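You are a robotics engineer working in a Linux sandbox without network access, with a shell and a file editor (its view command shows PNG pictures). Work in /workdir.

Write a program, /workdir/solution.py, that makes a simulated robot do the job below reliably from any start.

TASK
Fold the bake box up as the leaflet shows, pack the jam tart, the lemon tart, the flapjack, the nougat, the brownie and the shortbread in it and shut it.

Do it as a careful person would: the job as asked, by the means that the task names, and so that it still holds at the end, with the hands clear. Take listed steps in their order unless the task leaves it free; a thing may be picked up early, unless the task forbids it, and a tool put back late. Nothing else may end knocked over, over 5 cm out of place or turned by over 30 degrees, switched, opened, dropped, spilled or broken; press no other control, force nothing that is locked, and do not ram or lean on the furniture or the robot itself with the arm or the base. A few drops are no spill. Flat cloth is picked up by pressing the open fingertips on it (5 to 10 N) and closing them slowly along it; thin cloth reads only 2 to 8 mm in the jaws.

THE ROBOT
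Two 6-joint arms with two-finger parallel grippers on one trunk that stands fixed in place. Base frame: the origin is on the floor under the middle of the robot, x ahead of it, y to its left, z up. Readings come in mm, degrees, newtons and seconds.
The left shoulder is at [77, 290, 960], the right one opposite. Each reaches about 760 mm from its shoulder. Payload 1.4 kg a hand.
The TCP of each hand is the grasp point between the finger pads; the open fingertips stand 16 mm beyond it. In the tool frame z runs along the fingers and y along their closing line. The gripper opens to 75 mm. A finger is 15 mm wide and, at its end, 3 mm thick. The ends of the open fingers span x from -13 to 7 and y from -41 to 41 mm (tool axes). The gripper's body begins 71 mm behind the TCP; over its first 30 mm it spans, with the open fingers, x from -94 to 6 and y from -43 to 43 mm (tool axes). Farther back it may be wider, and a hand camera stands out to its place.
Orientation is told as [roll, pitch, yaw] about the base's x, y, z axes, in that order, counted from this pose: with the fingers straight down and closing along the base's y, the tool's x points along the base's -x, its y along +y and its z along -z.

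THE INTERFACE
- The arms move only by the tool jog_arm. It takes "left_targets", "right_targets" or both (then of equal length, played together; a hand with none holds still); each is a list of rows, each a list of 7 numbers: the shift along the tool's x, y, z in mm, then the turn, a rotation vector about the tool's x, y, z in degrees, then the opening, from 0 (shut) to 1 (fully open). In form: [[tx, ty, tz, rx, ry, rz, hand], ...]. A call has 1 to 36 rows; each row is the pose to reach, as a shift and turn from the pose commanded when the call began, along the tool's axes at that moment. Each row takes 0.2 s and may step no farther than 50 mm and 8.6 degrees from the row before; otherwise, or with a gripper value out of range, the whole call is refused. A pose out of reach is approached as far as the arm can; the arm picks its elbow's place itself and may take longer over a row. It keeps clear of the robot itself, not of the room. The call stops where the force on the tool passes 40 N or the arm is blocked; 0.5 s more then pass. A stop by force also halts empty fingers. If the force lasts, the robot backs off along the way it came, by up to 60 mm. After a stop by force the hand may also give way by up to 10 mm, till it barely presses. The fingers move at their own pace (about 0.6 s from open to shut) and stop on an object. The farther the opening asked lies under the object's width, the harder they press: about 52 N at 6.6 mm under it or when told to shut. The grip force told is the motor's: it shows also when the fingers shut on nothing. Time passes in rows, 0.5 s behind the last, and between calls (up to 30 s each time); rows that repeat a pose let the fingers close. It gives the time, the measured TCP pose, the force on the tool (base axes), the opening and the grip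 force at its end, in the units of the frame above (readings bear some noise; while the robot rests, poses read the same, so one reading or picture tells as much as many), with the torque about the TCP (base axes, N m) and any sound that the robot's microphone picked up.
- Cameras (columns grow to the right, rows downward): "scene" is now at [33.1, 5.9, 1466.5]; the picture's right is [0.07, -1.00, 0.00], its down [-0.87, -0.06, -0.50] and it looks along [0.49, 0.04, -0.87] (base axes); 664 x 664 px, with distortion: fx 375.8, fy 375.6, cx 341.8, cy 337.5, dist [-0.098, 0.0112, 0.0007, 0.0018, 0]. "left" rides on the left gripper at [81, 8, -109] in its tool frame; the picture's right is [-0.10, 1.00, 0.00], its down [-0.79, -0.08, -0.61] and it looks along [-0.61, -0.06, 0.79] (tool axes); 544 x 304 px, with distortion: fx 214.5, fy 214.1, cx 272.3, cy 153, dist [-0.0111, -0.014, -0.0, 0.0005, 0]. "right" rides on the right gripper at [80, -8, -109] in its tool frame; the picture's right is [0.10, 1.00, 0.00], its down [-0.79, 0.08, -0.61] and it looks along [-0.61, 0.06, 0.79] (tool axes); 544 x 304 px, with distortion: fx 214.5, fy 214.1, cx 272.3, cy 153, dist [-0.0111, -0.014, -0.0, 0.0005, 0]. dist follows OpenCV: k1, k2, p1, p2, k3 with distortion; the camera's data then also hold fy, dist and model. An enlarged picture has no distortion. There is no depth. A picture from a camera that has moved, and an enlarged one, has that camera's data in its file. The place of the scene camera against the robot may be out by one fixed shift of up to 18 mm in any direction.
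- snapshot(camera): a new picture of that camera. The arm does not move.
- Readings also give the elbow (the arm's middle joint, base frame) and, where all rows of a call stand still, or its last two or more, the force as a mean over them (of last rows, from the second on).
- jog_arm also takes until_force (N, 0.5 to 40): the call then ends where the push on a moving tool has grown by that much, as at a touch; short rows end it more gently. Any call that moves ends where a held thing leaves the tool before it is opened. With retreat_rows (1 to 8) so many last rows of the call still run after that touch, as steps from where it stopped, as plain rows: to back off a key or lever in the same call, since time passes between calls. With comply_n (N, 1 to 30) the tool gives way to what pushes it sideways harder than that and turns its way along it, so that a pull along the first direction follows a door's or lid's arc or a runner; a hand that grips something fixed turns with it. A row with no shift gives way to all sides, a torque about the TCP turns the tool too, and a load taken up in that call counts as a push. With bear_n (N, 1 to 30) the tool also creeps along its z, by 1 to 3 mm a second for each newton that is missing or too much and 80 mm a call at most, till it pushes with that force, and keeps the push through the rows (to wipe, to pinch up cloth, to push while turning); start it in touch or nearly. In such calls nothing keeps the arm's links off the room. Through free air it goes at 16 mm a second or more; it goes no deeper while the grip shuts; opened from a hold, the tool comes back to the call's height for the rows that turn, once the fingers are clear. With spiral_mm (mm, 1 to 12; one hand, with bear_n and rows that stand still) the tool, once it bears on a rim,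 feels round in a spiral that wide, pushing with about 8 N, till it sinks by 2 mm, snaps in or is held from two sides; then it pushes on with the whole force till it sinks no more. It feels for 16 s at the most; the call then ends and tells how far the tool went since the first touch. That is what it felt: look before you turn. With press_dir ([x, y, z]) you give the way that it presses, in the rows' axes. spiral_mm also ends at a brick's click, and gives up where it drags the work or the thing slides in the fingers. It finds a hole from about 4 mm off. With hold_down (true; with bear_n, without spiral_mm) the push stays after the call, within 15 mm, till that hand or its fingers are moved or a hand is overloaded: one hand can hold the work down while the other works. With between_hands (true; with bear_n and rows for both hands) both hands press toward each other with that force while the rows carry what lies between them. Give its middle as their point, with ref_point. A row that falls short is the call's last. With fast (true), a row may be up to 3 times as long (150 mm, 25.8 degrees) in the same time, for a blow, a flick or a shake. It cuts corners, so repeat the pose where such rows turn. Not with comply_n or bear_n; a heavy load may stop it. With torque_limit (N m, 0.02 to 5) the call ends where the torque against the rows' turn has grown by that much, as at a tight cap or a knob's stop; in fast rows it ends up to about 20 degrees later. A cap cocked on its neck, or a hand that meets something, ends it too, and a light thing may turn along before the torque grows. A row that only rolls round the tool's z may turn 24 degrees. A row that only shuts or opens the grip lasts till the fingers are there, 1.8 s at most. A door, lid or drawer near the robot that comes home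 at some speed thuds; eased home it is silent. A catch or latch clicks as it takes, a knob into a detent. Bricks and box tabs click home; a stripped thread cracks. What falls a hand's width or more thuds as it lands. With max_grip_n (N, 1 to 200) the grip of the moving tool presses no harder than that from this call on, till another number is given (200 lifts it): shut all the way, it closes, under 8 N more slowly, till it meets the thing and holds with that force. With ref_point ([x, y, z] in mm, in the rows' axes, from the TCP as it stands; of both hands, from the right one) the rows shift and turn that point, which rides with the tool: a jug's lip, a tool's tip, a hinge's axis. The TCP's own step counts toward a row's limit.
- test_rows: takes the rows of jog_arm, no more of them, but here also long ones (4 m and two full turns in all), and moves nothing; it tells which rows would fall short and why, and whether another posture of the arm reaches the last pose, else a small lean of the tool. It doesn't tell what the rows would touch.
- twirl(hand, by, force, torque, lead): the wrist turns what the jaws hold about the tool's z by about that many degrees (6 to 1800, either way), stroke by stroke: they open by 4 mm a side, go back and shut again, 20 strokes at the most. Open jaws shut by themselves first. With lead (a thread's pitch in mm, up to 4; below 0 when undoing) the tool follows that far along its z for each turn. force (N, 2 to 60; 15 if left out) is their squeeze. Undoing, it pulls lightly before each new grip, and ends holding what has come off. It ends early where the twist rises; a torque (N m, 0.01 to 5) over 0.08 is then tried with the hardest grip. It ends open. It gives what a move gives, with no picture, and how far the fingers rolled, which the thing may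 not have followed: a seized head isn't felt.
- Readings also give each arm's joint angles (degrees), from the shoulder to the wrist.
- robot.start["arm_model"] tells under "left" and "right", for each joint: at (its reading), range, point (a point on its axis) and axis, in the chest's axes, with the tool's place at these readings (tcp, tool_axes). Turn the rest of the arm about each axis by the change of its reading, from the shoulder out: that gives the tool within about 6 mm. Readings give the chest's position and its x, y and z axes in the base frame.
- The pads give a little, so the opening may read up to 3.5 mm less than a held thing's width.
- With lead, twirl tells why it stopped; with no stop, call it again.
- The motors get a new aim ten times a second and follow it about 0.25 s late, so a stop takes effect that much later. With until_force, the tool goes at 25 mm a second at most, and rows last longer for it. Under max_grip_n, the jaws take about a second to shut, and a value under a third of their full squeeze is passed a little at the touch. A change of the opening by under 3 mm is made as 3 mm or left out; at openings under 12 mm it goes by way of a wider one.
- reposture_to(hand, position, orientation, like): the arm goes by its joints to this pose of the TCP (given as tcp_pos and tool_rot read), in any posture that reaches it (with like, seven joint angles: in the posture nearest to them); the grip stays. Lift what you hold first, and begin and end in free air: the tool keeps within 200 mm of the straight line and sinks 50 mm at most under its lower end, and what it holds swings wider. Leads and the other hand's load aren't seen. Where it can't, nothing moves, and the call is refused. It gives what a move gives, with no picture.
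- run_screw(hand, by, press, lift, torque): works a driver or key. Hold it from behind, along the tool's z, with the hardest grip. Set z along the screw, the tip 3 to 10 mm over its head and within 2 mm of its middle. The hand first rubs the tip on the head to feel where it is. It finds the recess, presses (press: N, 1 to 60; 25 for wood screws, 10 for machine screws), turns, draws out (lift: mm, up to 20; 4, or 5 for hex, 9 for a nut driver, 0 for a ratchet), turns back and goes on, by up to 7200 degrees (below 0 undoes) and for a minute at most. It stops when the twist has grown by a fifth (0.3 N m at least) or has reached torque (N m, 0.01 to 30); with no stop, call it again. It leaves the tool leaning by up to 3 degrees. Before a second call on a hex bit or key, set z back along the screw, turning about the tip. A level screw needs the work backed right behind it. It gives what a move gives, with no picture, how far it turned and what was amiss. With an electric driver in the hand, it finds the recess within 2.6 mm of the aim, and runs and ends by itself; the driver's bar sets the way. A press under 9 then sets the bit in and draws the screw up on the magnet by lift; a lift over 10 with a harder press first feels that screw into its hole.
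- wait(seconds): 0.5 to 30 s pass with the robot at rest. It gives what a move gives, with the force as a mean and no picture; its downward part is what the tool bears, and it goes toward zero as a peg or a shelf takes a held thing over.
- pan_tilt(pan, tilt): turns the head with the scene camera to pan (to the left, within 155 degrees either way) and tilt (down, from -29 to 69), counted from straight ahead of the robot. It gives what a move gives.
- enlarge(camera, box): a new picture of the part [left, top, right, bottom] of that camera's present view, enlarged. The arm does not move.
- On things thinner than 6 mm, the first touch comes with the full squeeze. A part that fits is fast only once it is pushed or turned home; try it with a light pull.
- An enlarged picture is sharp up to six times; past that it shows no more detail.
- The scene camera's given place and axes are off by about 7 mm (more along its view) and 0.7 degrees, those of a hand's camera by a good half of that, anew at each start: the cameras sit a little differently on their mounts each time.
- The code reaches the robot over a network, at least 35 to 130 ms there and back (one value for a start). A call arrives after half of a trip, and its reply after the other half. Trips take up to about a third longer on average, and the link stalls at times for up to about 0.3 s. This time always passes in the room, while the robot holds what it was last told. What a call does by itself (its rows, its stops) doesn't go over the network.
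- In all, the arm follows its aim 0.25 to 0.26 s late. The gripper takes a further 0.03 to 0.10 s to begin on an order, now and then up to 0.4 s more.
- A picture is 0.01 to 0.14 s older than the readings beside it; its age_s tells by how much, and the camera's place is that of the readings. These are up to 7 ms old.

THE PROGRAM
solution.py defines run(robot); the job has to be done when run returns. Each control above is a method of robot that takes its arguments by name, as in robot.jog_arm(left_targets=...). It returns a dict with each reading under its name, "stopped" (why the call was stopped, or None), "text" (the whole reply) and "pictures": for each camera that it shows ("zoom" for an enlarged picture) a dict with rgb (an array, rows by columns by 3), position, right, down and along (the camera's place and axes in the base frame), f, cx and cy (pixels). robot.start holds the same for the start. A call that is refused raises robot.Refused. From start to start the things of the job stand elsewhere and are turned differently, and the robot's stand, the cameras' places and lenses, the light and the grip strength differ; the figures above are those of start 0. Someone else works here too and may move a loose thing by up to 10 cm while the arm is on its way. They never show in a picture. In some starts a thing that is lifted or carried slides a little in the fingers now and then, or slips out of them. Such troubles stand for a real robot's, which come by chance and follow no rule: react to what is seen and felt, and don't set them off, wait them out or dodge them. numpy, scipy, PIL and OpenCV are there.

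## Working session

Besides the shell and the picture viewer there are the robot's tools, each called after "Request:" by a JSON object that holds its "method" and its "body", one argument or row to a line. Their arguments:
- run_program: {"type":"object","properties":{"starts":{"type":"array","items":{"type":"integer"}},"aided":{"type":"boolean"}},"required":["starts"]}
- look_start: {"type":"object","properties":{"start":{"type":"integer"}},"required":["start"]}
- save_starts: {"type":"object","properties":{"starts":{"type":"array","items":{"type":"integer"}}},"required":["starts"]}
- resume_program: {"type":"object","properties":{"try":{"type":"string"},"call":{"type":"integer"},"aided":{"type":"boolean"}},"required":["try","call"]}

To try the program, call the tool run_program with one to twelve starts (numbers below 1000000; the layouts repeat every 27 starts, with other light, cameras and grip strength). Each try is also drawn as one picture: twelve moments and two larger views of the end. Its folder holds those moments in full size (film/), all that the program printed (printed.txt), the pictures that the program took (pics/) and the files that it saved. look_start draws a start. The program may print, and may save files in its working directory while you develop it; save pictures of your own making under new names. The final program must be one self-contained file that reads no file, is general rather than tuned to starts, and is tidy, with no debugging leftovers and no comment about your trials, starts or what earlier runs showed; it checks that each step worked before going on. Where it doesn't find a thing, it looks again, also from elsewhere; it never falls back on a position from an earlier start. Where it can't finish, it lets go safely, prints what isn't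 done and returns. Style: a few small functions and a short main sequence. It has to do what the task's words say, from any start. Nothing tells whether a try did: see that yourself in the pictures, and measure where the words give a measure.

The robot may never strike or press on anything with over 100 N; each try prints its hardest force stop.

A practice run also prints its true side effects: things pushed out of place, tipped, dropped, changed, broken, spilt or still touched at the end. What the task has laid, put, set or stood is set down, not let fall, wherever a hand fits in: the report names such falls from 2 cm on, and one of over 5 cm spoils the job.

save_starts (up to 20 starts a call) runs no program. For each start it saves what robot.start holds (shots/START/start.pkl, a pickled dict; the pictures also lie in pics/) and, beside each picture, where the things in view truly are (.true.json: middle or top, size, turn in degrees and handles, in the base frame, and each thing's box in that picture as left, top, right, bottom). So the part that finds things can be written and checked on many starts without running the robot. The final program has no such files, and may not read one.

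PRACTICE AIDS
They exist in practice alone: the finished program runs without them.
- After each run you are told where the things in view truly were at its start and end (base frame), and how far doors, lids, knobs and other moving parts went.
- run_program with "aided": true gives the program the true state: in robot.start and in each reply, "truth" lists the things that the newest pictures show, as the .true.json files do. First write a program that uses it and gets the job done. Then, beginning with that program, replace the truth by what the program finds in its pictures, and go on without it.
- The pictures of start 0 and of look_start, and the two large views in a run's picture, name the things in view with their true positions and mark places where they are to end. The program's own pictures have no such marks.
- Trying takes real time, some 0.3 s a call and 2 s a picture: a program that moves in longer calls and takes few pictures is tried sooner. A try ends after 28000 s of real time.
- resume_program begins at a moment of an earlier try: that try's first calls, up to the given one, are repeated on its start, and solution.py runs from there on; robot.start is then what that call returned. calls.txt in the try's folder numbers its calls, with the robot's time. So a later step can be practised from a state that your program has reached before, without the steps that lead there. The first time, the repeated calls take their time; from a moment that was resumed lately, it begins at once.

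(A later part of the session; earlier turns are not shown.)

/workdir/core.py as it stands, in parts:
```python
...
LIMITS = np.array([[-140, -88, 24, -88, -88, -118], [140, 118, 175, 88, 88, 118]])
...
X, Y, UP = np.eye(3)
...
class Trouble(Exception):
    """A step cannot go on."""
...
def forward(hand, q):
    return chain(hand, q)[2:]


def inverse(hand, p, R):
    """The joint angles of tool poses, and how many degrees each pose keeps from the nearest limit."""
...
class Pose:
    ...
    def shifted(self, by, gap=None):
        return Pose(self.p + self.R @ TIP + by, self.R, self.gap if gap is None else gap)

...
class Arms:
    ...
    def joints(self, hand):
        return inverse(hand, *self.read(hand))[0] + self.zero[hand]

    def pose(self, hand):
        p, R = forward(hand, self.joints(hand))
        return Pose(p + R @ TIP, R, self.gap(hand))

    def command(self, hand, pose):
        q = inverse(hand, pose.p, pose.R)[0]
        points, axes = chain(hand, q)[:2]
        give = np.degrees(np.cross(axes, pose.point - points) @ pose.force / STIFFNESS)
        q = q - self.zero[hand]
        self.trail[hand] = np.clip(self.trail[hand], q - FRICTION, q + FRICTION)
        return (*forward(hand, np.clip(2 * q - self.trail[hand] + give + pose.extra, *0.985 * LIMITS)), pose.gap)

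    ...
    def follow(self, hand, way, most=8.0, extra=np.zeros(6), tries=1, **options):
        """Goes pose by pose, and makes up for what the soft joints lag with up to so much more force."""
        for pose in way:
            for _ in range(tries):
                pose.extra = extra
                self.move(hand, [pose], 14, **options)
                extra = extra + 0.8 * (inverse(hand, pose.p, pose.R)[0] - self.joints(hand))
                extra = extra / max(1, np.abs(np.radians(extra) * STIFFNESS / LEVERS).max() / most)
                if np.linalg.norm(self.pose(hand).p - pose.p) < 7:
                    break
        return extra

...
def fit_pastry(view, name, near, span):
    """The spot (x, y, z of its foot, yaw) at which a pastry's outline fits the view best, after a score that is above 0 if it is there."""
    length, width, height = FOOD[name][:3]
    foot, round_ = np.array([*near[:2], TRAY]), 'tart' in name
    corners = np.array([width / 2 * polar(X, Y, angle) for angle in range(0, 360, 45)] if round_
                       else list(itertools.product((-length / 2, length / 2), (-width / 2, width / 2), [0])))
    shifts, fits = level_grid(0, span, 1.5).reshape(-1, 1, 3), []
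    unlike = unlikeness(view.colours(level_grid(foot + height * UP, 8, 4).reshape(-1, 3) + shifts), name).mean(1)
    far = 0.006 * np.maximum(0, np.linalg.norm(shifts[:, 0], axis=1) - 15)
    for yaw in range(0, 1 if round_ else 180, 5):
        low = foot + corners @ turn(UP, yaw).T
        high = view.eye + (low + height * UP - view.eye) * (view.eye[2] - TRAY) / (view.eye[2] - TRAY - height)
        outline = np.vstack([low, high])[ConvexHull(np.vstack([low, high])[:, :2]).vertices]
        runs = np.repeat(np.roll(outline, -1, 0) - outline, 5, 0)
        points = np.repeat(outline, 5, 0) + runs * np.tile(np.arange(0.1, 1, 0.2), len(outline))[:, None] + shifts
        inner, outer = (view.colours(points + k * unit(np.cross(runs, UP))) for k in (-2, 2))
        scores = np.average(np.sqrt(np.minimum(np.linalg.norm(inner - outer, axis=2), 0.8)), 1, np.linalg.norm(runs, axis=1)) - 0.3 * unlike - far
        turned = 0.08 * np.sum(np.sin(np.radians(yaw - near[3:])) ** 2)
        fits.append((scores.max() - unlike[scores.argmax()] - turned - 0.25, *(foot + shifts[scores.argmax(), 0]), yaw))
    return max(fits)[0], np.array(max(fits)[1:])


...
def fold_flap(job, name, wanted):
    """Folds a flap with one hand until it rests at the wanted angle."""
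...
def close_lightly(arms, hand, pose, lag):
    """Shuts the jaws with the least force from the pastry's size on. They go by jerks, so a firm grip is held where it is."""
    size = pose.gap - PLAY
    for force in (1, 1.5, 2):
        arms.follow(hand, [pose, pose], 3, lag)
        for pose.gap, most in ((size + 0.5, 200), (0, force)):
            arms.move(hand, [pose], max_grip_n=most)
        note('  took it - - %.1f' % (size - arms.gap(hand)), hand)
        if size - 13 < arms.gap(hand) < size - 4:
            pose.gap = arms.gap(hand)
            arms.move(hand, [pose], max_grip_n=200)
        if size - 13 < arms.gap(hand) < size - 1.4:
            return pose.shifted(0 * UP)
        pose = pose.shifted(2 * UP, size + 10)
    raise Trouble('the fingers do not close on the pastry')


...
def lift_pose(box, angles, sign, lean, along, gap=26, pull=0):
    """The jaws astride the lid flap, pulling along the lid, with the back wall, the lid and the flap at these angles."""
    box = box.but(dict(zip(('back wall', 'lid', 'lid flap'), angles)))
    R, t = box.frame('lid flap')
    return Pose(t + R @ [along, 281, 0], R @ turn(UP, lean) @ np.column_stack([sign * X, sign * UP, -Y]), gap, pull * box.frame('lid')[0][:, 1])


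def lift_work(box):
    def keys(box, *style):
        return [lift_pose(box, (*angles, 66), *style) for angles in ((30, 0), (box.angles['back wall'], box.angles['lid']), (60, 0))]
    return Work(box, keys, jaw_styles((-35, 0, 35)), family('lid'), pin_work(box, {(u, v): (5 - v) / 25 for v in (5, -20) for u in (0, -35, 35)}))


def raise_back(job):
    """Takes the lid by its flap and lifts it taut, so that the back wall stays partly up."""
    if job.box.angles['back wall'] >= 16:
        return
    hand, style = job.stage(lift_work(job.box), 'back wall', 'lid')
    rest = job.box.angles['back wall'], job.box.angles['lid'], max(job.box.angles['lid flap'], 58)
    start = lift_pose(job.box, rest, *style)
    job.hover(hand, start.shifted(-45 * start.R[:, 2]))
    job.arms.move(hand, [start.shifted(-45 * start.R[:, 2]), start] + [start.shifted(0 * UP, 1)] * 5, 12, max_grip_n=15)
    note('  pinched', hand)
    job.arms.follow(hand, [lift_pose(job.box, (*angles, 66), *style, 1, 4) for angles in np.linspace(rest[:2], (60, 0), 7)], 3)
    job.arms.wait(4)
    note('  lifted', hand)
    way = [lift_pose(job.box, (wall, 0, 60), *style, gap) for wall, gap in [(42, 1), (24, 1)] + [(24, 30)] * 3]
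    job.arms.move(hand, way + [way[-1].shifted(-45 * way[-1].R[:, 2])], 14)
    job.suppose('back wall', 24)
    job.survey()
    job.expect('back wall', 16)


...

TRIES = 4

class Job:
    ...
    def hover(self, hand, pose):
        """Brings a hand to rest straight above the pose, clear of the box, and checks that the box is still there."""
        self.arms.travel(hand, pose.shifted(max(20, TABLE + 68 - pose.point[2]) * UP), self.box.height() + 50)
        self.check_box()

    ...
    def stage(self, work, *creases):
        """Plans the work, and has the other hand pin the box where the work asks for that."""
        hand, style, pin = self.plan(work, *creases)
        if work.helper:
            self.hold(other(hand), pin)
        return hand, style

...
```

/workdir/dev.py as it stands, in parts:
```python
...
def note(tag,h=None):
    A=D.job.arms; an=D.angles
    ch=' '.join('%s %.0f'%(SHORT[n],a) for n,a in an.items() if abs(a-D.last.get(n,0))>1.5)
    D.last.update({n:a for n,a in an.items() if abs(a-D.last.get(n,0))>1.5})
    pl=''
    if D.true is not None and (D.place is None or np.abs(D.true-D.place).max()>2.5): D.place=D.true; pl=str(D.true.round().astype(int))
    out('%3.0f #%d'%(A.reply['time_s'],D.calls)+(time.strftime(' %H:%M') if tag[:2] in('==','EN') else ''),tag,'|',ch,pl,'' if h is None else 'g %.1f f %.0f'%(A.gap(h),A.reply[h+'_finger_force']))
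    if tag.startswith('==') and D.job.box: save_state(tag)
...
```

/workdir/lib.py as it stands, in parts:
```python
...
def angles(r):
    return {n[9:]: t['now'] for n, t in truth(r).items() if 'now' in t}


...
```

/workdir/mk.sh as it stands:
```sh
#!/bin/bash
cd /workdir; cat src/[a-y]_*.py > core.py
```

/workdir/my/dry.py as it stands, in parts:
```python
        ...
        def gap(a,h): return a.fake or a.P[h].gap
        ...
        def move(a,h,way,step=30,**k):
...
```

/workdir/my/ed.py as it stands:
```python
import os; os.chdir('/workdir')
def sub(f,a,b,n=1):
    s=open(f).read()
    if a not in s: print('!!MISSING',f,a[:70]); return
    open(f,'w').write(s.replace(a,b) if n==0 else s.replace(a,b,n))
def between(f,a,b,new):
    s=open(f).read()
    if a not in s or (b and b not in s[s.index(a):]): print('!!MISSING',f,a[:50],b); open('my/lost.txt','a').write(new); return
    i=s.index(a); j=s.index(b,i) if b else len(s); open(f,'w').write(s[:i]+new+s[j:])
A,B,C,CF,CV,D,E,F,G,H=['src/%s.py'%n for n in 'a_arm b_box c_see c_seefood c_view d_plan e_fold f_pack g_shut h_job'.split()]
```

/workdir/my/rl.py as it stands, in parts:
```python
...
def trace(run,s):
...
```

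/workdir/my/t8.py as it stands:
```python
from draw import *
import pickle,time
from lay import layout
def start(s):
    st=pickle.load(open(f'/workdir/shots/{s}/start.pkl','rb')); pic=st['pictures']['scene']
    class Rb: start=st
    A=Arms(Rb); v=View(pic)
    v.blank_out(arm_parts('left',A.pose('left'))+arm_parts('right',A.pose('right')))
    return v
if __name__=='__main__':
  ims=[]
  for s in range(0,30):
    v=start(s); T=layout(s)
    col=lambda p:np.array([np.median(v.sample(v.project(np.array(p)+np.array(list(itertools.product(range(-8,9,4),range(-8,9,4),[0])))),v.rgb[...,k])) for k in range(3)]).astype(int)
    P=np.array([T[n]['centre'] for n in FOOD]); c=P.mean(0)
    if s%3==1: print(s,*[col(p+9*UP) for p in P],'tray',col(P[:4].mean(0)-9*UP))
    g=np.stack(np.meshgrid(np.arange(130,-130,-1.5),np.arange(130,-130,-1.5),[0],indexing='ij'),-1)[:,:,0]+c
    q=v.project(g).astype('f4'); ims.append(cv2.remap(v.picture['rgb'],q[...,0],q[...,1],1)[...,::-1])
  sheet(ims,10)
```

```bash
cd /workdir/my; python3 - <<'E'
from rl import *
box=Box((299,180,-24),{'lid flap':58})
s=lift_pose(box,(0,0,58),-1,0,-35)
for p in (lift_pose(box,(0,0,66),-1,0,-35),s,s.shifted(-45*s.R[:,2]),s.shifted(-45*s.R[:,2]+20*UP)): print(inverse('left',p.p,p.R),p.point)
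for n,name,A,box,true,food in trace(85,211):
    if 578<=n<=581 or 607<=n<=609: print(n,name,A.joints('left'),A.zero['left'],A.pose('left').point,A.reply['left_joint angles'])
for n,name,A,box,true,food in trace(85,210):
    if 702<=n<=708: print(n,name,A.pose('right').point,A.reply['right_force'],A.joints('right'))
for n,name,A,box,true,food in trace(85,212):
    if 173<=n<=176 or 185<=n<=188: print(n,name,A.pose('left').point,A.reply['left_force'],A.joints('left'))
E
```

```text
(array([ 26.6,  54.8,  77.9,  66.3, -14.9,  53.2]), np.float64(21.704507532691736)) [377.9 443.4 754.2]
(array([ 28.6,  63. ,  65.6,  77.8, -18.8,  57. ]), np.float64(10.23172280561775)) [378.6 444.9 753.3]
(array([ 30.3,  64.9,  52.8,  89.3, -18. ,  58.7]), np.float64(-1.2758820118360603)) [388.3 466.7 791.4]
(array([ 30.3,  63.4,  51.1,  92.5, -18. ,  58.7]), np.float64(-4.48610587548211)) [388.3 466.7 811.4]
578 jog_arm [ 57.2  -2.6 101.7  76.4 -30.6  72.6] [-0.8 -0.4  0.4 -3.2 -0.4 -2.7] [253.2 492.5 993.3] [-58.0, -2.2, 0.0, 101.3, 79.6, 59.7, -75.2]
579 jog_arm [ 30.9  61.8  54.7  83.2 -17.9  58.4] [-0.8 -0.4  0.4 -3.2 -0.4 -2.7] [406.9 482.  794. ] [-31.7, 62.2, 0.0, 54.3, 86.4, 72.5, -61.1]
580 enlarge [ 30.9  61.8  54.7  83.2 -17.9  58.4] [-0.8 -0.4  0.4 -3.2 -0.4 -2.7] [406.9 482.  794. ] [-31.7, 62.2, 0.0, 54.3, 86.4, 72.5, -61.1]
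581 jog_arm [ 29.7  59.1  66.6  75.7 -17.5  56.9] [-0.8 -0.4  0.4 -3.2 -0.4 -2.7] [387.4 462.8 769.4] [-30.5, 59.6, 0.0, 66.1, 78.9, 73.0, -59.6]
607 jog_arm [ 31.5  60.3  56.4  83.4 -26.6  57.1] [-0.8 -0.4  0.4 -3.2 -0.4 -2.7] [416.1 459.4 805.5] [-32.3, 60.7, 0.0, 56.0, 86.6, 63.8, -59.8]
608 enlarge [ 31.5  60.3  56.4  83.4 -26.6  57.1] [-0.8 -0.4  0.4 -3.2 -0.4 -2.7] [416.1 459.4 805.5] [-32.3, 60.7, 0.0, 56.0, 86.6, 63.8, -59.8]
609 jog_arm [ 29.1  60.8  68.3  71.5 -27.8  54.4] [-0.8 -0.4  0.4 -3.2 -0.4 -2.7] [407.6 430.8 755. ] [-29.9, 61.2, 0.0, 67.9, 74.7, 62.6, -57.0]
702 wait [ 245.  -161.4  797.9] [0.0, -1.0, 1.1] [ 21.8  -7.1 156.8  10.5  29.4 -53.2]
703 snapshot [ 245.  -161.4  797.9] [0.0, -1.0, 1.1] [ 21.8  -7.1 156.8  10.5  29.4 -53.2]
704 jog_arm [ 240.5 -166.7  781.3] [2.0, 0.8, 0.5] [ 20.8  -4.  159.9   4.6  29.6 -53.8]
705 jog_arm [ 242.1 -165.8  772.3] [-0.6, -0.2, 1.1] [ 21.   -0.7 160.3   0.9  29.5 -53.9]
706 jog_arm [ 243.5 -165.4  745.6] [-0.1, -0.7, 1.7] [ 20.8   9.  161.9 -10.4  29.7 -54. ]
707 jog_arm [ 243.5 -165.4  745.6] [1.2, -0.3, 1.9] [ 20.8   9.  161.9 -10.4  29.7 -54. ]
708 jog_arm [ 244.5 -165.8  745.5] [-1.3, 0.0, 0.7] [ 20.6   9.2 161.9 -10.6  29.8 -54.2]
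173 jog_arm [458.2 415.4 804.5] [5.3, 1.9, -0.4] [16.  48.7 72.2 60.  -2.4 11.9]
174 enlarge [458.2 415.4 804.5] [5.3, 1.9, -0.4] [16.  48.7 72.2 60.  -2.4 11.9]
175 jog_arm [458.3 417.1 742.6] [0.9, 0.7, 1.0] [15.9 54.4 76.6 49.6 -1.7 11.9]
176 jog_arm [458.4 417.  742.5] [0.3, -0.7, 1.2] [15.9 54.4 76.6 49.6 -1.7 11.8]
185 jog_arm [489.1 418.3 805.4] [7.2, 1.9, 0.1] [15.3 56.7 57.1 66.8 -2.4 11.3]
186 enlarge [489.1 418.3 805.4] [7.2, 1.9, 0.1] [15.3 56.7 57.1 66.8 -2.4 11.3]
187 jog_arm [489.2 418.9 743.1] [0.6, -0.4, 0.6] [15.1 61.2 63.1 56.  -1.5 11. ]
188 jog_arm [489.8 419.2 742.7] [0.5, 0.2, 1.0] [15.1 61.3 63.  55.9 -1.5 11. ]
```

```bash
cd /workdir && PYTHONPATH=my python3 - <<'E'
from ed import *
sub(CF,"turned = 0.08 *","turned = 0.3 *")
sub(A,"""    def command(self, hand, pose):
        q = inverse(hand, pose.p, pose.R)[0]
""","""    def posture(self, hand, pose):
        \"\"\"The joint angles for a pose. Where the wrist does not bend so far, the fingertips still go to their place.\"\"\"
        q, (low, high) = inverse(hand, pose.p, pose.R)[0], (0.985 * LIMITS + self.zero[hand])[:, 3:]
        for _ in range(3):
            if np.any((q[3:] < low) | (q[3:] > high)):
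                R = forward(hand, np.r_[q[:3], np.clip(q[3:], low, high)])[1]
                q = inverse(hand, pose.point + R @ pose.R.T @ (pose.p - pose.point), R)[0]
        return q

    def command(self, hand, pose):
        q = self.posture(hand, pose)
""")
sub(A,"extra = extra + 0.8 * (inverse(hand, pose.p, pose.R)[0] - self.joints(hand))","extra = extra + 0.8 * (self.posture(hand, pose) - self.joints(hand))")
sub(F,"""        if size - 13 < arms.gap(hand) < size - 4:
            pose.gap = arms.gap(hand)
            arms.move(hand, [pose], max_grip_n=200)
        if size - 13 < arms.gap(hand) < size - 1.4:
            return pose.shifted(0 * UP)
""","""        if arms.gap(hand) < size - 13:
            break
        firm = arms.gap(hand) < size - 4 or arms.reply[hand + '_finger_force'] > 2.8
        if firm:
            pose.gap = arms.gap(hand)
            arms.move(hand, [pose], max_grip_n=200)
        if firm or arms.gap(hand) < size - 1.4:
            return pose.shifted(0 * UP)
""")
sub(G,"""        return [lift_pose(box, (*angles, 66), *style) for angles in ((30, 0), (box.angles['back wall'], box.angles['lid']), (60, 0))]
""","""        return [*lift_approach(box, style)[::2], lift_pose(box, (30, 0, 66), *style), lift_pose(box, (60, 0, 66), *style)]
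""")
sub(G,"""def lift_work(box):
""","""def lift_approach(box, style):
    \"\"\"The jaws come down the lid flap as it rests, and narrow once its edge is between them.\"\"\"
    start = lift_pose(box, (box.angles['back wall'], box.angles['lid'], max(box.angles['lid flap'], 58)), *style)
    return [start.shifted(-away * start.R[:, 2], gap) for away, gap in ((45, 46), (14, 42), (0, 26))]


def lift_work(box):
""")
sub(G,"""    hand, style = job.stage(lift_work(job.box), 'back wall', 'lid')
    rest = job.box.angles['back wall'], job.box.angles['lid'], max(job.box.angles['lid flap'], 58)
    start = lift_pose(job.box, rest, *style)
    job.hover(hand, start.shifted(-45 * start.R[:, 2]))
    job.arms.move(hand, [start.shifted(-45 * start.R[:, 2]), start] + [start.shifted(0 * UP, 1)] * 5, 12, max_grip_n=15)
    note('  pinched', hand)
    job.arms.follow(hand, [lift_pose(job.box, (*angles, 66), *style, 1, 4) for angles in np.linspace(rest[:2], (60, 0), 7)], 3)
""","""    if job.box.angles['back wall'] + job.box.angles['lid'] < 5:
        fold_flap(job, 'lid flap', 40)
    hand, style = job.stage(lift_work(job.box), 'lid flap')
    way, rest = lift_approach(job.box, style), (job.box.angles['back wall'], job.box.angles['lid'])
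    job.hover(hand, way[0])
    job.arms.move(hand, way[:1] + way + [way[-1].shifted(0 * UP, 1)] * 5, 12, max_grip_n=15)
    note('  pinched', hand)
    if not 1.5 < job.arms.gap(hand) < 6:
        raise Trouble('the lid flap is not in the fingers')
    job.creases_at_work = 'back wall', 'lid'
    job.arms.follow(hand, [lift_pose(job.box, (*angles, 66), *style, 1, 4) for angles in np.linspace(rest, (60, 0), 7)], 3)
""")
sub(H,"TRIES = 4","TRIES = 5")
E
./mk.sh; cd my; time python3 dry.py 5 8 14 20 22 24 25 26
```

```text
5 f292 971s cpu28 sl11 raise_front(4)
8 f240 981s cpu32 sl10 shut(20 l-6 j3=94z199lg72)
14 f224 978s cpu33 sl10 
20 f220 954s cpu34 sl10 raise_front>(6)
22 f168 934s cpu37 sl9 
24 f104 943s cpu40 sl9 
25 f180 968s cpu35 sl11 raise_front(6)
26 f224 920s cpu29 sl8 raise_front>(4)
real	2m18.588s
user	4m9.703s
sys	0m10.521s
```

Request:
{"method": "run_program", "body": {
  "starts": [193,203,211,213,214,215,221,224,236,239,241,242],
  "aided": true
}}

```text
start 193: the program ran to its end; ended at 2091 s after 894 calls; force stops 0; side effects: none; picture: runs/086_start193/film.png
truly, at the start (base frame, mm): bake box middle [462.0, 114.0, 741.0], turned -40.0 degrees; jam tart middle [435.0, -348.0, 752.0], turned 24.0 degrees; bake box inside top [463.0, 115.0, 743.0], turned -40.0 degrees; lemon tart middle [506.0, -323.0, 752.0], turned 12.0 degrees; flapjack middle [410.0, -277.0, 753.0], turned 23.0 degrees; nougat middle [482.0, -252.0, 754.0], turned 16.0 degrees; brownie middle [385.0, -206.0, 754.0], turned 27.0 degrees; shortbread middle [457.0, -181.0, 752.0], turned 14.0 degrees; bake box left front ear middle [308.0, 109.0, 741.0], turned to -0.0 degrees (shut 90.0, open 0.0); bake box inner wall middle [364.0, -4.0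, 741.0], turned to 0.0 degrees (shut 90.0, open 0.0); baking tray middle [446.0, -264.0, 744.0], turned 19.0 degrees; bake box wall top middle [381.0, 16.0, 741.0], turned to -0.0 degrees (shut 90.0, open 0.0); bake box front wall middle [398.0, 37.0, 741.0], turned to -0.0 degrees (shut 90.0, open 0.0); bake box left side middle [373.0, 188.0, 741.0], turned to 0.0 degrees (shut 90.0, open 0.0); bake box right front ear middle [485.0, -38.0, 741.0], turned to -0.0 degrees (shut 90.0, open 0.0); bake box right side middle [550.0, 40.0, 741.0], turned to 0.0 degrees (shut 90.0, open 0.0)
truly, at the end (base frame, mm): bake box middle [366.0, 56.0, 741.0], turned -6.0 degrees; jam tart middle [312.0, 94.0, 751.0], turned -148.0 degrees; bake box inside top [367.0, 58.0, 743.0], turned -6.0 degrees; lemon tart middle [421.0, 81.0, 751.0], turned 21.0 degrees; flapjack middle [308.0, 39.0, 752.0], turned -97.0 degrees; nougat middle [369.0, 87.0, 753.0], turned 174.0 degrees; brownie middle [414.0, 24.0, 753.0], turned -6.0 degrees; shortbread middle [364.0, 31.0, 751.0], turned 174.0 degrees; baking tray middle [446.0, -264.0, 744.0], turned 19.0 degrees; bake box left back ear middle [309.0, 136.0, 765.0], turned to 89.4 degrees (shut 90.0, open 0.0)
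truly, parts that move: bake box left front ear turns from 90 (shut) to 0 (open) degrees: -0 at the start, -27.9 to 126.6 on the way, 89.6 at the end; bake box inner wall turns from 90 (shut) to 0 (open) degrees: 0 at the start, -6 to 105.4 on the way, 99.8 at the end; bake box wall top turns from 90 (shut) to 0 (open) degrees: -0 at the start, -0.1 to 97.7 on the way, 79.2 at the end; bake box front wall turns from 90 (shut) to 0 (open) degrees: -0 at the start, -0.1 to 90.6 on the way, 89.5 at the end; bake box left side turns from 90 (shut) to 0 (open) degrees: 0 at the start, 0 to 146.7 on the way, 89.6 at the end; bake box right front ear turns from 90 (shut) to 0 (open) degrees: -0 at the start, -19.5 to 136.4 on the way, 89.6 at the end; bake box right side turns from 90 (shut) to 0 (open) degrees: 0 at the start, 0 to 143.1 on the way, 89.1 at the end; bake box left back ear turns from 90 (shut) to 0 (open) degrees: 0 at the start, -27.9 to 151.8 on the way, 89.4 at the end

start 203: the program ran to its end; ended at 1758 s after 780 calls; force stops 0; side effects: none; picture: runs/086_start203/film.png
truly, at the start (base frame, mm): bake box middle [415.0, 113.0, 741.0], turned -61.0 degrees; jam tart middle [591.0, -198.0, 752.0], turned 150.0 degrees; bake box inside top [416.0, 114.0, 743.0], turned -61.0 degrees; lemon tart middle [529.0, -154.0, 752.0], turned 138.0 degrees; flapjack middle [548.0, -260.0, 753.0], turned 149.0 degrees; nougat middle [485.0, -216.0, 754.0], turned 142.0 degrees; brownie middle [504.0, -321.0, 754.0], turned 153.0 degrees; shortbread middle [442.0, -277.0, 752.0], turned 140.0 degrees; bake box inner wall middle [281.0, 39.0, 741.0], turned to 0.0 degrees (shut 90.0, open 0.0); bake box wall top middle [304.0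, 52.0, 741.0], turned to -0.0 degrees (shut 90.0, open 0.0); bake box front wall middle [327.0, 65.0, 741.0], turned to -0.0 degrees (shut 90.0, open 0.0); bake box right front ear middle [381.0, -37.0, 741.0], turned to -0.0 degrees (shut 90.0, open 0.0); bake box left front ear middle [270.0, 164.0, 741.0], turned to -0.0 degrees (shut 90.0, open 0.0); bake box right side middle [471.0, 13.0, 741.0], turned to 0.0 degrees (shut 90.0, open 0.0); bake box left side middle [359.0, 214.0, 741.0], turned to 0.0 degrees (shut 90.0, open 0.0); baking tray middle [516.0, -238.0, 744.0], turned 145.0 degrees
truly, at the end (base frame, mm): bake box middle [389.0, 135.0, 741.0], turned 5.0 degrees; jam tart middle [333.0, 164.0, 751.0], turned -11.0 degrees; bake box inside top [389.0, 137.0, 743.0], turned 5.0 degrees; lemon tart middle [440.0, 171.0, 751.0], turned 158.0 degrees; flapjack middle [340.0, 106.0, 752.0], turned -86.0 degrees; nougat middle [388.0, 171.0, 753.0], turned -176.0 degrees; brownie middle [444.0, 114.0, 753.0], turned 96.0 degrees; shortbread middle [394.0, 112.0, 751.0], turned -176.0 degrees; bake box left back ear middle [318.0, 203.0, 765.0], turned to 89.5 degrees (shut 90.0, open 0.0); bake box back wall middle [383.0, 212.0, 765.0], turned to 89.6 degrees (shut 90.0, open 0.0); baking tray middle [516.0, -238.0, 744.0], turned 145.0 degrees; bake box right back ear middle [448.0, 214.0, 765.0], turned to 89.5 degrees (shut 90.0, open 0.0); bake box left lid wing middle [302.0, 131.0, 767.0], turned to 91.7 degrees (shut 90.0, open 0.0); bake box lid middle [388.0, 140.0, 785.0], turned to 93.1 degrees (shut 90.0, open 0.0); bake box left side middle [297.0, 127.0, 765.0], turned to 89.5 degrees (shut 90.0, open 0.0)
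truly, parts that move: bake box inner wall turns from 90 (shut) to 0 (open) degrees: 0 at the start, -1.1 to 103.7 on the way, 99.1 at the end; bake box wall top turns from 90 (shut) to 0 (open) degrees: -0 at the start, -0.1 to 98.9 on the way, 79.9 at the end; bake box front wall turns from 90 (shut) to 0 (open) degrees: -0 at the start, -0 to 90.5 on the way, 89.5 at the end; bake box right front ear turns from 90 (shut) to 0 (open) degrees: -0 at the start, -65.4 to 146.9 on the way, 89.6 at the end; bake box left front ear turns from 90 (shut) to 0 (open) degrees: -0 at the start, -27.8 to 151 on the way, 89.6 at the end; bake box right side turns from 90 (shut) to 0 (open) degrees: 0 at the start, 0 to 160 on the way, 89.5 at the end; bake box left side turns from 90 (shut) to 0 (open) degrees: 0 at the start, 0 to 148.3 on the way, 89.5 at the end; bake box left back ear turns from 90 (shut) to 0 (open) degrees: 0 at the start, -28.1 to 147.7 on the way, 89.5 at the end

start 211: the program ran to its end; ended at 1720 s after 774 calls; force stops 0; side effects: none; picture: runs/086_start211/film.png
truly, at the start (base frame, mm): bake box middle [335.0, 366.0, 741.0], turned -68.0 degrees; jam tart middle [380.0, -17.0, 752.0], turned -80.0 degrees; bake box inside top [337.0, 366.0, 743.0], turned -68.0 degrees; lemon tart middle [386.0, -93.0, 752.0], turned -92.0 degrees; flapjack middle [455.0, -11.0, 753.0], turned -81.0 degrees; nougat middle [461.0, -87.0, 754.0], turned -88.0 degrees; brownie middle [530.0, -5.0, 754.0], turned -77.0 degrees; shortbread middle [536.0, -81.0, 752.0], turned -90.0 degrees; bake box right front ear middle [282.0, 221.0, 741.0], turned to -0.0 degrees (shut 90.0, open 0.0); bake box right side middle [377.0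, 258.0, 741.0], turned to 0.0 degrees (shut 90.0, open 0.0); bake box wall top middle [217.0, 319.0, 741.0], turned to -0.0 degrees (shut 90.0, open 0.0); bake box front wall middle [242.0, 329.0, 741.0], turned to -0.0 degrees (shut 90.0, open 0.0); bake box inner wall middle [192.0, 309.0, 741.0], turned to -0.0 degrees (shut 90.0, open 0.0); bake box right back ear middle [470.0, 295.0, 741.0], turned to 0.0 degrees (shut 90.0, open 0.0); baking tray middle [458.0, -49.0, 744.0], turned -85.0 degrees; bake box back wall middle [428.0, 402.0, 741.0], turned to -0.0 degrees (shut 90.0, open 0.0)
truly, at the end (base frame, mm): bake box middle [333.0, 150.0, 741.0], turned 0.0 degrees; jam tart middle [279.0, 181.0, 751.0], turned -66.0 degrees; bake box inside top [333.0, 152.0, 743.0], turned 0.0 degrees; lemon tart middle [384.0, 180.0, 751.0], turned -167.0 degrees; flapjack middle [280.0, 125.0, 752.0], turned -91.0 degrees; nougat middle [335.0, 188.0, 753.0], turned 0.0 degrees; brownie middle [390.0, 126.0, 753.0], turned -88.0 degrees; shortbread middle [336.0, 116.0, 751.0], turned 0.0 degrees; bake box left back ear middle [268.0, 223.0, 764.0], turned to 89.5 degrees (shut 90.0, open 0.0); bake box back wall middle [333.0, 228.0, 765.0], turned to 87.5 degrees (shut 90.0, open 0.0); bake box right back ear middle [398.0, 224.0, 765.0], turned to 89.4 degrees (shut 90.0, open 0.0); bake box left lid wing middle [247.0, 155.0, 767.0], turned to 92.2 degrees (shut 90.0, open 0.0); bake box lid middle [333.0, 158.0, 785.0], turned to 95.2 degrees (shut 90.0, open 0.0); bake box left side middle [242.0, 150.0, 765.0], turned to 91.5 degrees (shut 90.0, open 0.0)
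truly, parts that move: bake box right front ear turns from 90 (shut) to 0 (open) degrees: -0 at the start, -50 to 141.3 on the way, 89.6 at the end; bake box right side turns from 90 (shut) to 0 (open) degrees: 0 at the start, 0 to 154.9 on the way, 90 at the end; bake box wall top turns from 90 (shut) to 0 (open) degrees: -0 at the start, -0.2 to 98 on the way, 80 at the end; bake box front wall turns from 90 (shut) to 0 (open) degrees: -0 at the start, -0 to 90.5 on the way, 89.5 at the end; bake box inner wall turns from 90 (shut) to 0 (open) degrees: -0 at the start, -0 to 102.7 on the way, 99 at the end; bake box right back ear turns from 90 (shut) to 0 (open) degrees: 0 at the start, -50.4 to 158.7 on the way, 89.4 at the end; bake box back wall turns from 90 (shut) to 0 (open) degrees: -0 at the start, -15.9 to 90.6 on the way, 87.5 at the end; bake box left side turns from 90 (shut) to 0 (open) degrees: 0 at the start, 0 to 161.9 on the way, 91.5 at the end

start 213: the program ran to its end; ended at 1768 s after 784 calls; force stops 0; side effects: none; picture: runs/086_start213/film.png
truly, at the start (base frame, mm): bake box middle [287.0, 206.0, 741.0], turned -101.0 degrees; jam tart middle [341.0, -10.0, 752.0], turned -178.0 degrees; bake box inside top [288.0, 206.0, 743.0], turned -101.0 degrees; lemon tart middle [266.0, -5.0, 752.0], turned 170.0 degrees; flapjack middle [337.0, -85.0, 753.0], turned -179.0 degrees; nougat middle [261.0, -80.0, 754.0], turned 174.0 degrees; brownie middle [332.0, -160.0, 754.0], turned -175.0 degrees; shortbread middle [256.0, -155.0, 752.0], turned 172.0 degrees; bake box right back ear middle [363.0, 75.0, 741.0], turned to 0.0 degrees (shut 90.0, open 0.0); bake box right side middle [265.0, 93.0,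 741.0], turned to 0.0 degrees (shut 90.0, open 0.0); bake box back wall middle [385.0, 187.0, 741.0], turned to -0.0 degrees (shut 90.0, open 0.0); baking tray middle [299.0, -83.0, 744.0], turned 177.0 degrees; bake box right lid wing middle [461.0, 65.0, 741.0], turned to 0.0 degrees (shut 90.0, open 0.0); bake box right front ear middle [164.0, 113.0, 741.0], turned to -0.0 degrees (shut 90.0, open 0.0); bake box lid middle [478.0, 169.0, 741.0], turned to -0.0 degrees (shut 90.0, open 0.0); bake box front wall middle [188.0, 226.0, 741.0], turned to -0.0 degrees (shut 90.0, open 0.0)
truly, at the end (base frame, mm): bake box middle [381.0, 161.0, 741.0], turned -12.0 degrees; bake box inside top [382.0, 163.0, 743.0], turned -12.0 degrees; brownie middle [429.0, 125.0, 753.0], turned -102.0 degrees; shortbread middle [379.0, 139.0, 751.0], turned 168.0 degrees; bake box left back ear middle [334.0, 247.0, 765.0], turned to 89.4 degrees (shut 90.0, open 0.0); bake box back wall middle [398.0, 237.0, 765.0], turned to 87.5 degrees (shut 90.0, open 0.0); bake box left lid wing middle [299.0, 184.0, 767.0], turned to 94.6 degrees (shut 90.0, open 0.0); bake box left side middle [292.0, 180.0, 765.0], turned to 90.0 degrees (shut 90.0, open 0.0); bake box lid middle [383.0, 168.0, 785.0], turned to 95.2 degrees (shut 90.0, open 0.0); baking tray middle [300.0, -80.0, 744.0], turned 176.0 degrees
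truly, parts that move: bake box right back ear turns from 90 (shut) to 0 (open) degrees: 0 at the start, -41.5 to 153.5 on the way, 89.4 at the end; bake box right side turns from 90 (shut) to 0 (open) degrees: 0 at the start, 0 to 152.1 on the way, 89.9 at the end; bake box back wall turns from 90 (shut) to 0 (open) degrees: -0 at the start, -1.4 to 90.5 on the way, 87.5 at the end; bake box right lid wing turns from 90 (shut) to 0 (open) degrees: 0 at the start, 0 to 150.2 on the way, 88.2 at the end; bake box right front ear turns from 90 (shut) to 0 (open) degrees: -0 at the start, -41 to 138.7 on the way, 89.6 at the end; bake box lid turns from 90 (shut) to 0 (open) degrees: -0 at the start, -0.3 to 95.2 on the way, 95.2 at the end; bake box front wall turns from 90 (shut) to 0 (open) degrees: -0 at the start, -0.1 to 90.5 on the way, 89.5 at the end; bake box left front ear turns from 90 (shut) to 0 (open) degrees: -0 at the start, -58.1 to 143.6 on the way, 89.6 at the end

start 214: the program ran to its end; ended at 2088 s after 909 calls; force stops 0; side effects: none; picture: runs/086_start214/film.png
truly, at the start (base frame, mm): bake box middle [348.0, 329.0, 741.0], turned -21.0 degrees; jam tart middle [321.0, -128.0, 752.0], turned 33.0 degrees; bake box inside top [348.0, 331.0, 743.0], turned -21.0 degrees; lemon tart middle [388.0, -93.0, 752.0], turned 21.0 degrees; flapjack middle [286.0, -61.0, 753.0], turned 32.0 degrees; nougat middle [353.0, -26.0, 754.0], turned 25.0 degrees; brownie middle [251.0, 5.0, 754.0], turned 36.0 degrees; shortbread middle [318.0, 40.0, 752.0], turned 23.0 degrees; baking tray middle [319.0, -44.0, 744.0], turned 28.0 degrees; bake box front wall middle [311.0, 236.0, 741.0], turned to -0.0 degrees (shut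 90.0, open 0.0); bake box wall top middle [302.0, 211.0, 741.0], turned to -0.0 degrees (shut 90.0, open 0.0); bake box inner wall middle [292.0, 186.0, 741.0], turned to 0.0 degrees (shut 90.0, open 0.0); bake box left front ear middle [203.0, 275.0, 741.0], turned to -0.0 degrees (shut 90.0, open 0.0); bake box left side middle [241.0, 371.0, 741.0], turned to 0.0 degrees (shut 90.0, open 0.0); bake box right front ear middle [418.0, 192.0, 741.0], turned to -0.0 degrees (shut 90.0, open 0.0); bake box right side middle [455.0, 287.0, 741.0], turned to 0.0 degrees (shut 90.0, open 0.0)
truly, at the end (base frame, mm): bake box middle [398.0, 197.0, 741.0], turned 6.0 degrees; bake box inside top [398.0, 199.0, 743.0], turned 6.0 degrees; flapjack middle [348.0, 166.0, 752.0], turned 8.0 degrees; brownie middle [464.0, 179.0, 753.0], turned -174.0 degrees; shortbread middle [401.0, 176.0, 751.0], turned 6.0 degrees; bake box left back ear middle [325.0, 263.0, 765.0], turned to 89.4 degrees (shut 90.0, open 0.0); bake box back wall middle [390.0, 274.0, 765.0], turned to 87.5 degrees (shut 90.0, open 0.0); bake box left lid wing middle [311.0, 192.0, 767.0], turned to 89.0 degrees (shut 90.0, open 0.0); bake box lid middle [397.0, 204.0, 785.0], turned to 95.2 degrees (shut 90.0, open 0.0); bake box left side middle [307.0, 187.0, 765.0], turned to 89.9 degrees (shut 90.0, open 0.0); bake box right lid wing middle [484.0, 211.0, 767.0], turned to 90.3 degrees (shut 90.0, open 0.0); bake box right side middle [489.0, 207.0, 765.0], turned to 89.7 degrees (shut 90.0, open 0.0); bake box wall top middle [406.0, 124.0, 789.0], turned to 80.7 degrees (shut 90.0, open 0.0)
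truly, parts that move: bake box front wall turns from 90 (shut) to 0 (open) degrees: -0 at the start, -0.1 to 90.5 on the way, 89.5 at the end; bake box wall top turns from 90 (shut) to 0 (open) degrees: -0 at the start, -0 to 95.2 on the way, 80.7 at the end; bake box inner wall turns from 90 (shut) to 0 (open) degrees: 0 at the start, -5 to 108.7 on the way, 98.3 at the end; bake box left front ear turns from 90 (shut) to 0 (open) degrees: -0 at the start, -28.8 to 142.4 on the way, 89.6 at the end; bake box left side turns from 90 (shut) to 0 (open) degrees: 0 at the start, 0 to 148.7 on the way, 89.9 at the end; bake box right front ear turns from 90 (shut) to 0 (open) degrees: -0 at the start, -28.4 to 136.8 on the way, 89.6 at the end; bake box right side turns from 90 (shut) to 0 (open) degrees: 0 at the start, 0 to 148.7 on the way, 89.7 at the end; bake box left back ear turns from 90 (shut) to 0 (open) degrees: 0 at the start, -29.4 to 153 on the way, 89.4 at the end

start 215: the program ran to its end; ended at 1773 s after 779 calls; force stops 0; side effects: none; picture: runs/086_start215/film.png
truly, at the start (base frame, mm): bake box middle [345.0, 235.0, 741.0], turned -15.0 degrees; jam tart middle [228.0, -167.0, 752.0], turned 0.0 degrees; bake box inside top [345.0, 236.0, 743.0], turned -15.0 degrees; lemon tart middle [304.0, -173.0, 752.0], turned -12.0 degrees; flapjack middle [235.0, -93.0, 753.0], turned -1.0 degrees; nougat middle [310.0, -99.0, 754.0], turned -8.0 degrees; brownie middle [241.0, -18.0, 754.0], turned 3.0 degrees; shortbread middle [316.0, -24.0, 752.0], turned -10.0 degrees; baking tray middle [272.0, -96.0, 744.0], turned -5.0 degrees; bake box wall top middle [312.0, 112.0, 741.0], turned to -0.0 degrees (shut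 90.0, open 0.0); bake box front wall middle [319.0, 138.0, 741.0], turned to -0.0 degrees (shut 90.0, open 0.0); bake box inner wall middle [305.0, 86.0, 741.0], turned to 0.0 degrees (shut 90.0, open 0.0); bake box left front ear middle [207.0, 165.0, 741.0], turned to -0.0 degrees (shut 90.0, open 0.0); bake box right front ear middle [430.0, 106.0, 741.0], turned to -0.0 degrees (shut 90.0, open 0.0); bake box left side middle [234.0, 264.0, 741.0], turned to 0.0 degrees (shut 90.0, open 0.0); bake box right side middle [456.0, 205.0, 741.0], turned to 0.0 degrees (shut 90.0, open 0.0)
truly, at the end (base frame, mm): bake box middle [339.0, 146.0, 741.0], turned 1.0 degrees; bake box inside top [339.0, 148.0, 743.0], turned 1.0 degrees; shortbread middle [336.0, 127.0, 751.0], turned 179.0 degrees; bake box left back ear middle [273.0, 219.0, 765.0], turned to 89.4 degrees (shut 90.0, open 0.0); bake box back wall middle [338.0, 224.0, 765.0], turned to 87.9 degrees (shut 90.0, open 0.0); bake box lid middle [339.0, 153.0, 785.0], turned to 94.7 degrees (shut 90.0, open 0.0); bake box left lid wing middle [251.0, 150.0, 767.0], turned to 87.8 degrees (shut 90.0, open 0.0); bake box left side middle [247.0, 145.0, 765.0], turned to 89.6 degrees (shut 90.0, open 0.0); baking tray middle [273.0, -96.0, 744.0], turned -5.0 degrees
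truly, parts that move: bake box wall top turns from 90 (shut) to 0 (open) degrees: -0 at the start, -0.2 to 97.4 on the way, 79.5 at the end; bake box front wall turns from 90 (shut) to 0 (open) degrees: -0 at the start, -0 to 90.5 on the way, 89.5 at the end; bake box inner wall turns from 90 (shut) to 0 (open) degrees: 0 at the start, -6 to 105.3 on the way, 99.5 at the end; bake box left front ear turns from 90 (shut) to 0 (open) degrees: -0 at the start, -31.5 to 152.6 on the way, 89.6 at the end; bake box right front ear turns from 90 (shut) to 0 (open) degrees: -0 at the start, -61.7 to 135.4 on the way, 89.6 at the end; bake box left side turns from 90 (shut) to 0 (open) degrees: 0 at the start, 0 to 149.4 on the way, 89.6 at the end; bake box right side turns from 90 (shut) to 0 (open) degrees: 0 at the start, 0 to 158.6 on the way, 89.7 at the end; bake box left lid wing turns from 90 (shut) to 0 (open) degrees: 0 at the start, 0 to 151.3 on the way, 87.8 at the end

start 221: the program ran to its end; ended at 1214 s after 535 calls; force stops 0; side effects: none; picture: runs/086_start221/film.png
truly, at the start (base frame, mm): bake box middle [499.0, 241.0, 741.0], turned -39.0 degrees; jam tart middle [486.0, -157.0, 752.0], turned -21.0 degrees; bake box inside top [500.0, 243.0, 743.0], turned -39.0 degrees; lemon tart middle [555.0, -190.0, 752.0], turned -33.0 degrees; flapjack middle [520.0, -89.0, 753.0], turned -22.0 degrees; nougat middle [588.0, -123.0, 754.0], turned -29.0 degrees; brownie middle [553.0, -22.0, 754.0], turned -18.0 degrees; shortbread middle [621.0, -56.0, 752.0], turned -31.0 degrees; bake box inner wall middle [402.0, 122.0, 741.0], turned to 0.0 degrees (shut 90.0, open 0.0); bake box wall top middle [419.0, 143.0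, 741.0], turned to -0.0 degrees (shut 90.0, open 0.0); bake box left front ear middle [345.0, 234.0, 741.0], turned to -0.0 degrees (shut 90.0, open 0.0); bake box front wall middle [436.0, 164.0, 741.0], turned to -0.0 degrees (shut 90.0, open 0.0); bake box left side middle [409.0, 314.0, 741.0], turned to 0.0 degrees (shut 90.0, open 0.0); bake box right front ear middle [524.0, 89.0, 741.0], turned to -0.0 degrees (shut 90.0, open 0.0); bake box right side middle [588.0, 169.0, 741.0], turned to 0.0 degrees (shut 90.0, open 0.0); bake box left back ear middle [472.0, 391.0, 741.0], turned to 0.0 degrees (shut 90.0, open 0.0)
truly, at the end (base frame, mm): bake box middle [499.0, 184.0, 742.0], turned -57.0 degrees; jam tart middle [486.0, -157.0, 752.0], turned -21.0 degrees; bake box inside top [500.0, 185.0, 743.0], turned -57.0 degrees; lemon tart middle [555.0, -190.0, 752.0], turned -33.0 degrees; flapjack middle [520.0, -89.0, 753.0], turned -22.0 degrees; nougat middle [588.0, -123.0, 754.0], turned -29.0 degrees; brownie middle [553.0, -22.0, 754.0], turned -18.0 degrees; shortbread middle [621.0, -56.0, 752.0], turned -31.0 degrees; bake box left front ear middle [359.0, 217.0, 765.0], turned to -25.0 degrees (shut 90.0, open 0.0); bake box left side middle [449.0, 261.0, 765.0], turned to 89.6 degrees (shut 90.0, open 0.0); bake box left back ear middle [524.0, 278.0, 765.0], turned to 92.0 degrees (shut 90.0, open 0.0)
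truly, parts that move: bake box inner wall turns from 90 (shut) to 0 (open) degrees: 0 at the start, 0 to 1.3 on the way, 0 at the end; bake box wall top turns from 90 (shut) to 0 (open) degrees: -0 at the start, -0 to 0.6 on the way, -0 at the end; bake box left front ear turns from 90 (shut) to 0 (open) degrees: -0 at the start, -77.2 to 0.1 on the way, -25 at the end; bake box front wall turns from 90 (shut) to 0 (open) degrees: -0 at the start, -0 to 0.3 on the way, 0.3 at the end; bake box left side turns from 90 (shut) to 0 (open) degrees: 0 at the start, 0 to 160.6 on the way, 89.6 at the end; bake box right front ear turns from 90 (shut) to 0 (open) degrees: -0 at the start, -77.4 to 163.4 on the way, 96.8 at the end; bake box right side turns from 90 (shut) to 0 (open) degrees: 0 at the start, 0 to 161.9 on the way, 89.4 at the end; bake box left back ear turns from 90 (shut) to 0 (open) degrees: 0 at the start, -77.2 to 156.9 on the way, 92 at the end
Not done from this step on: fold ear left front ear (the other arm is in the way of the right one)

start 224: the program ran to its end; ended at 2025 s after 860 calls; force stops 0; side effects: none; picture: runs/086_start224/film.png
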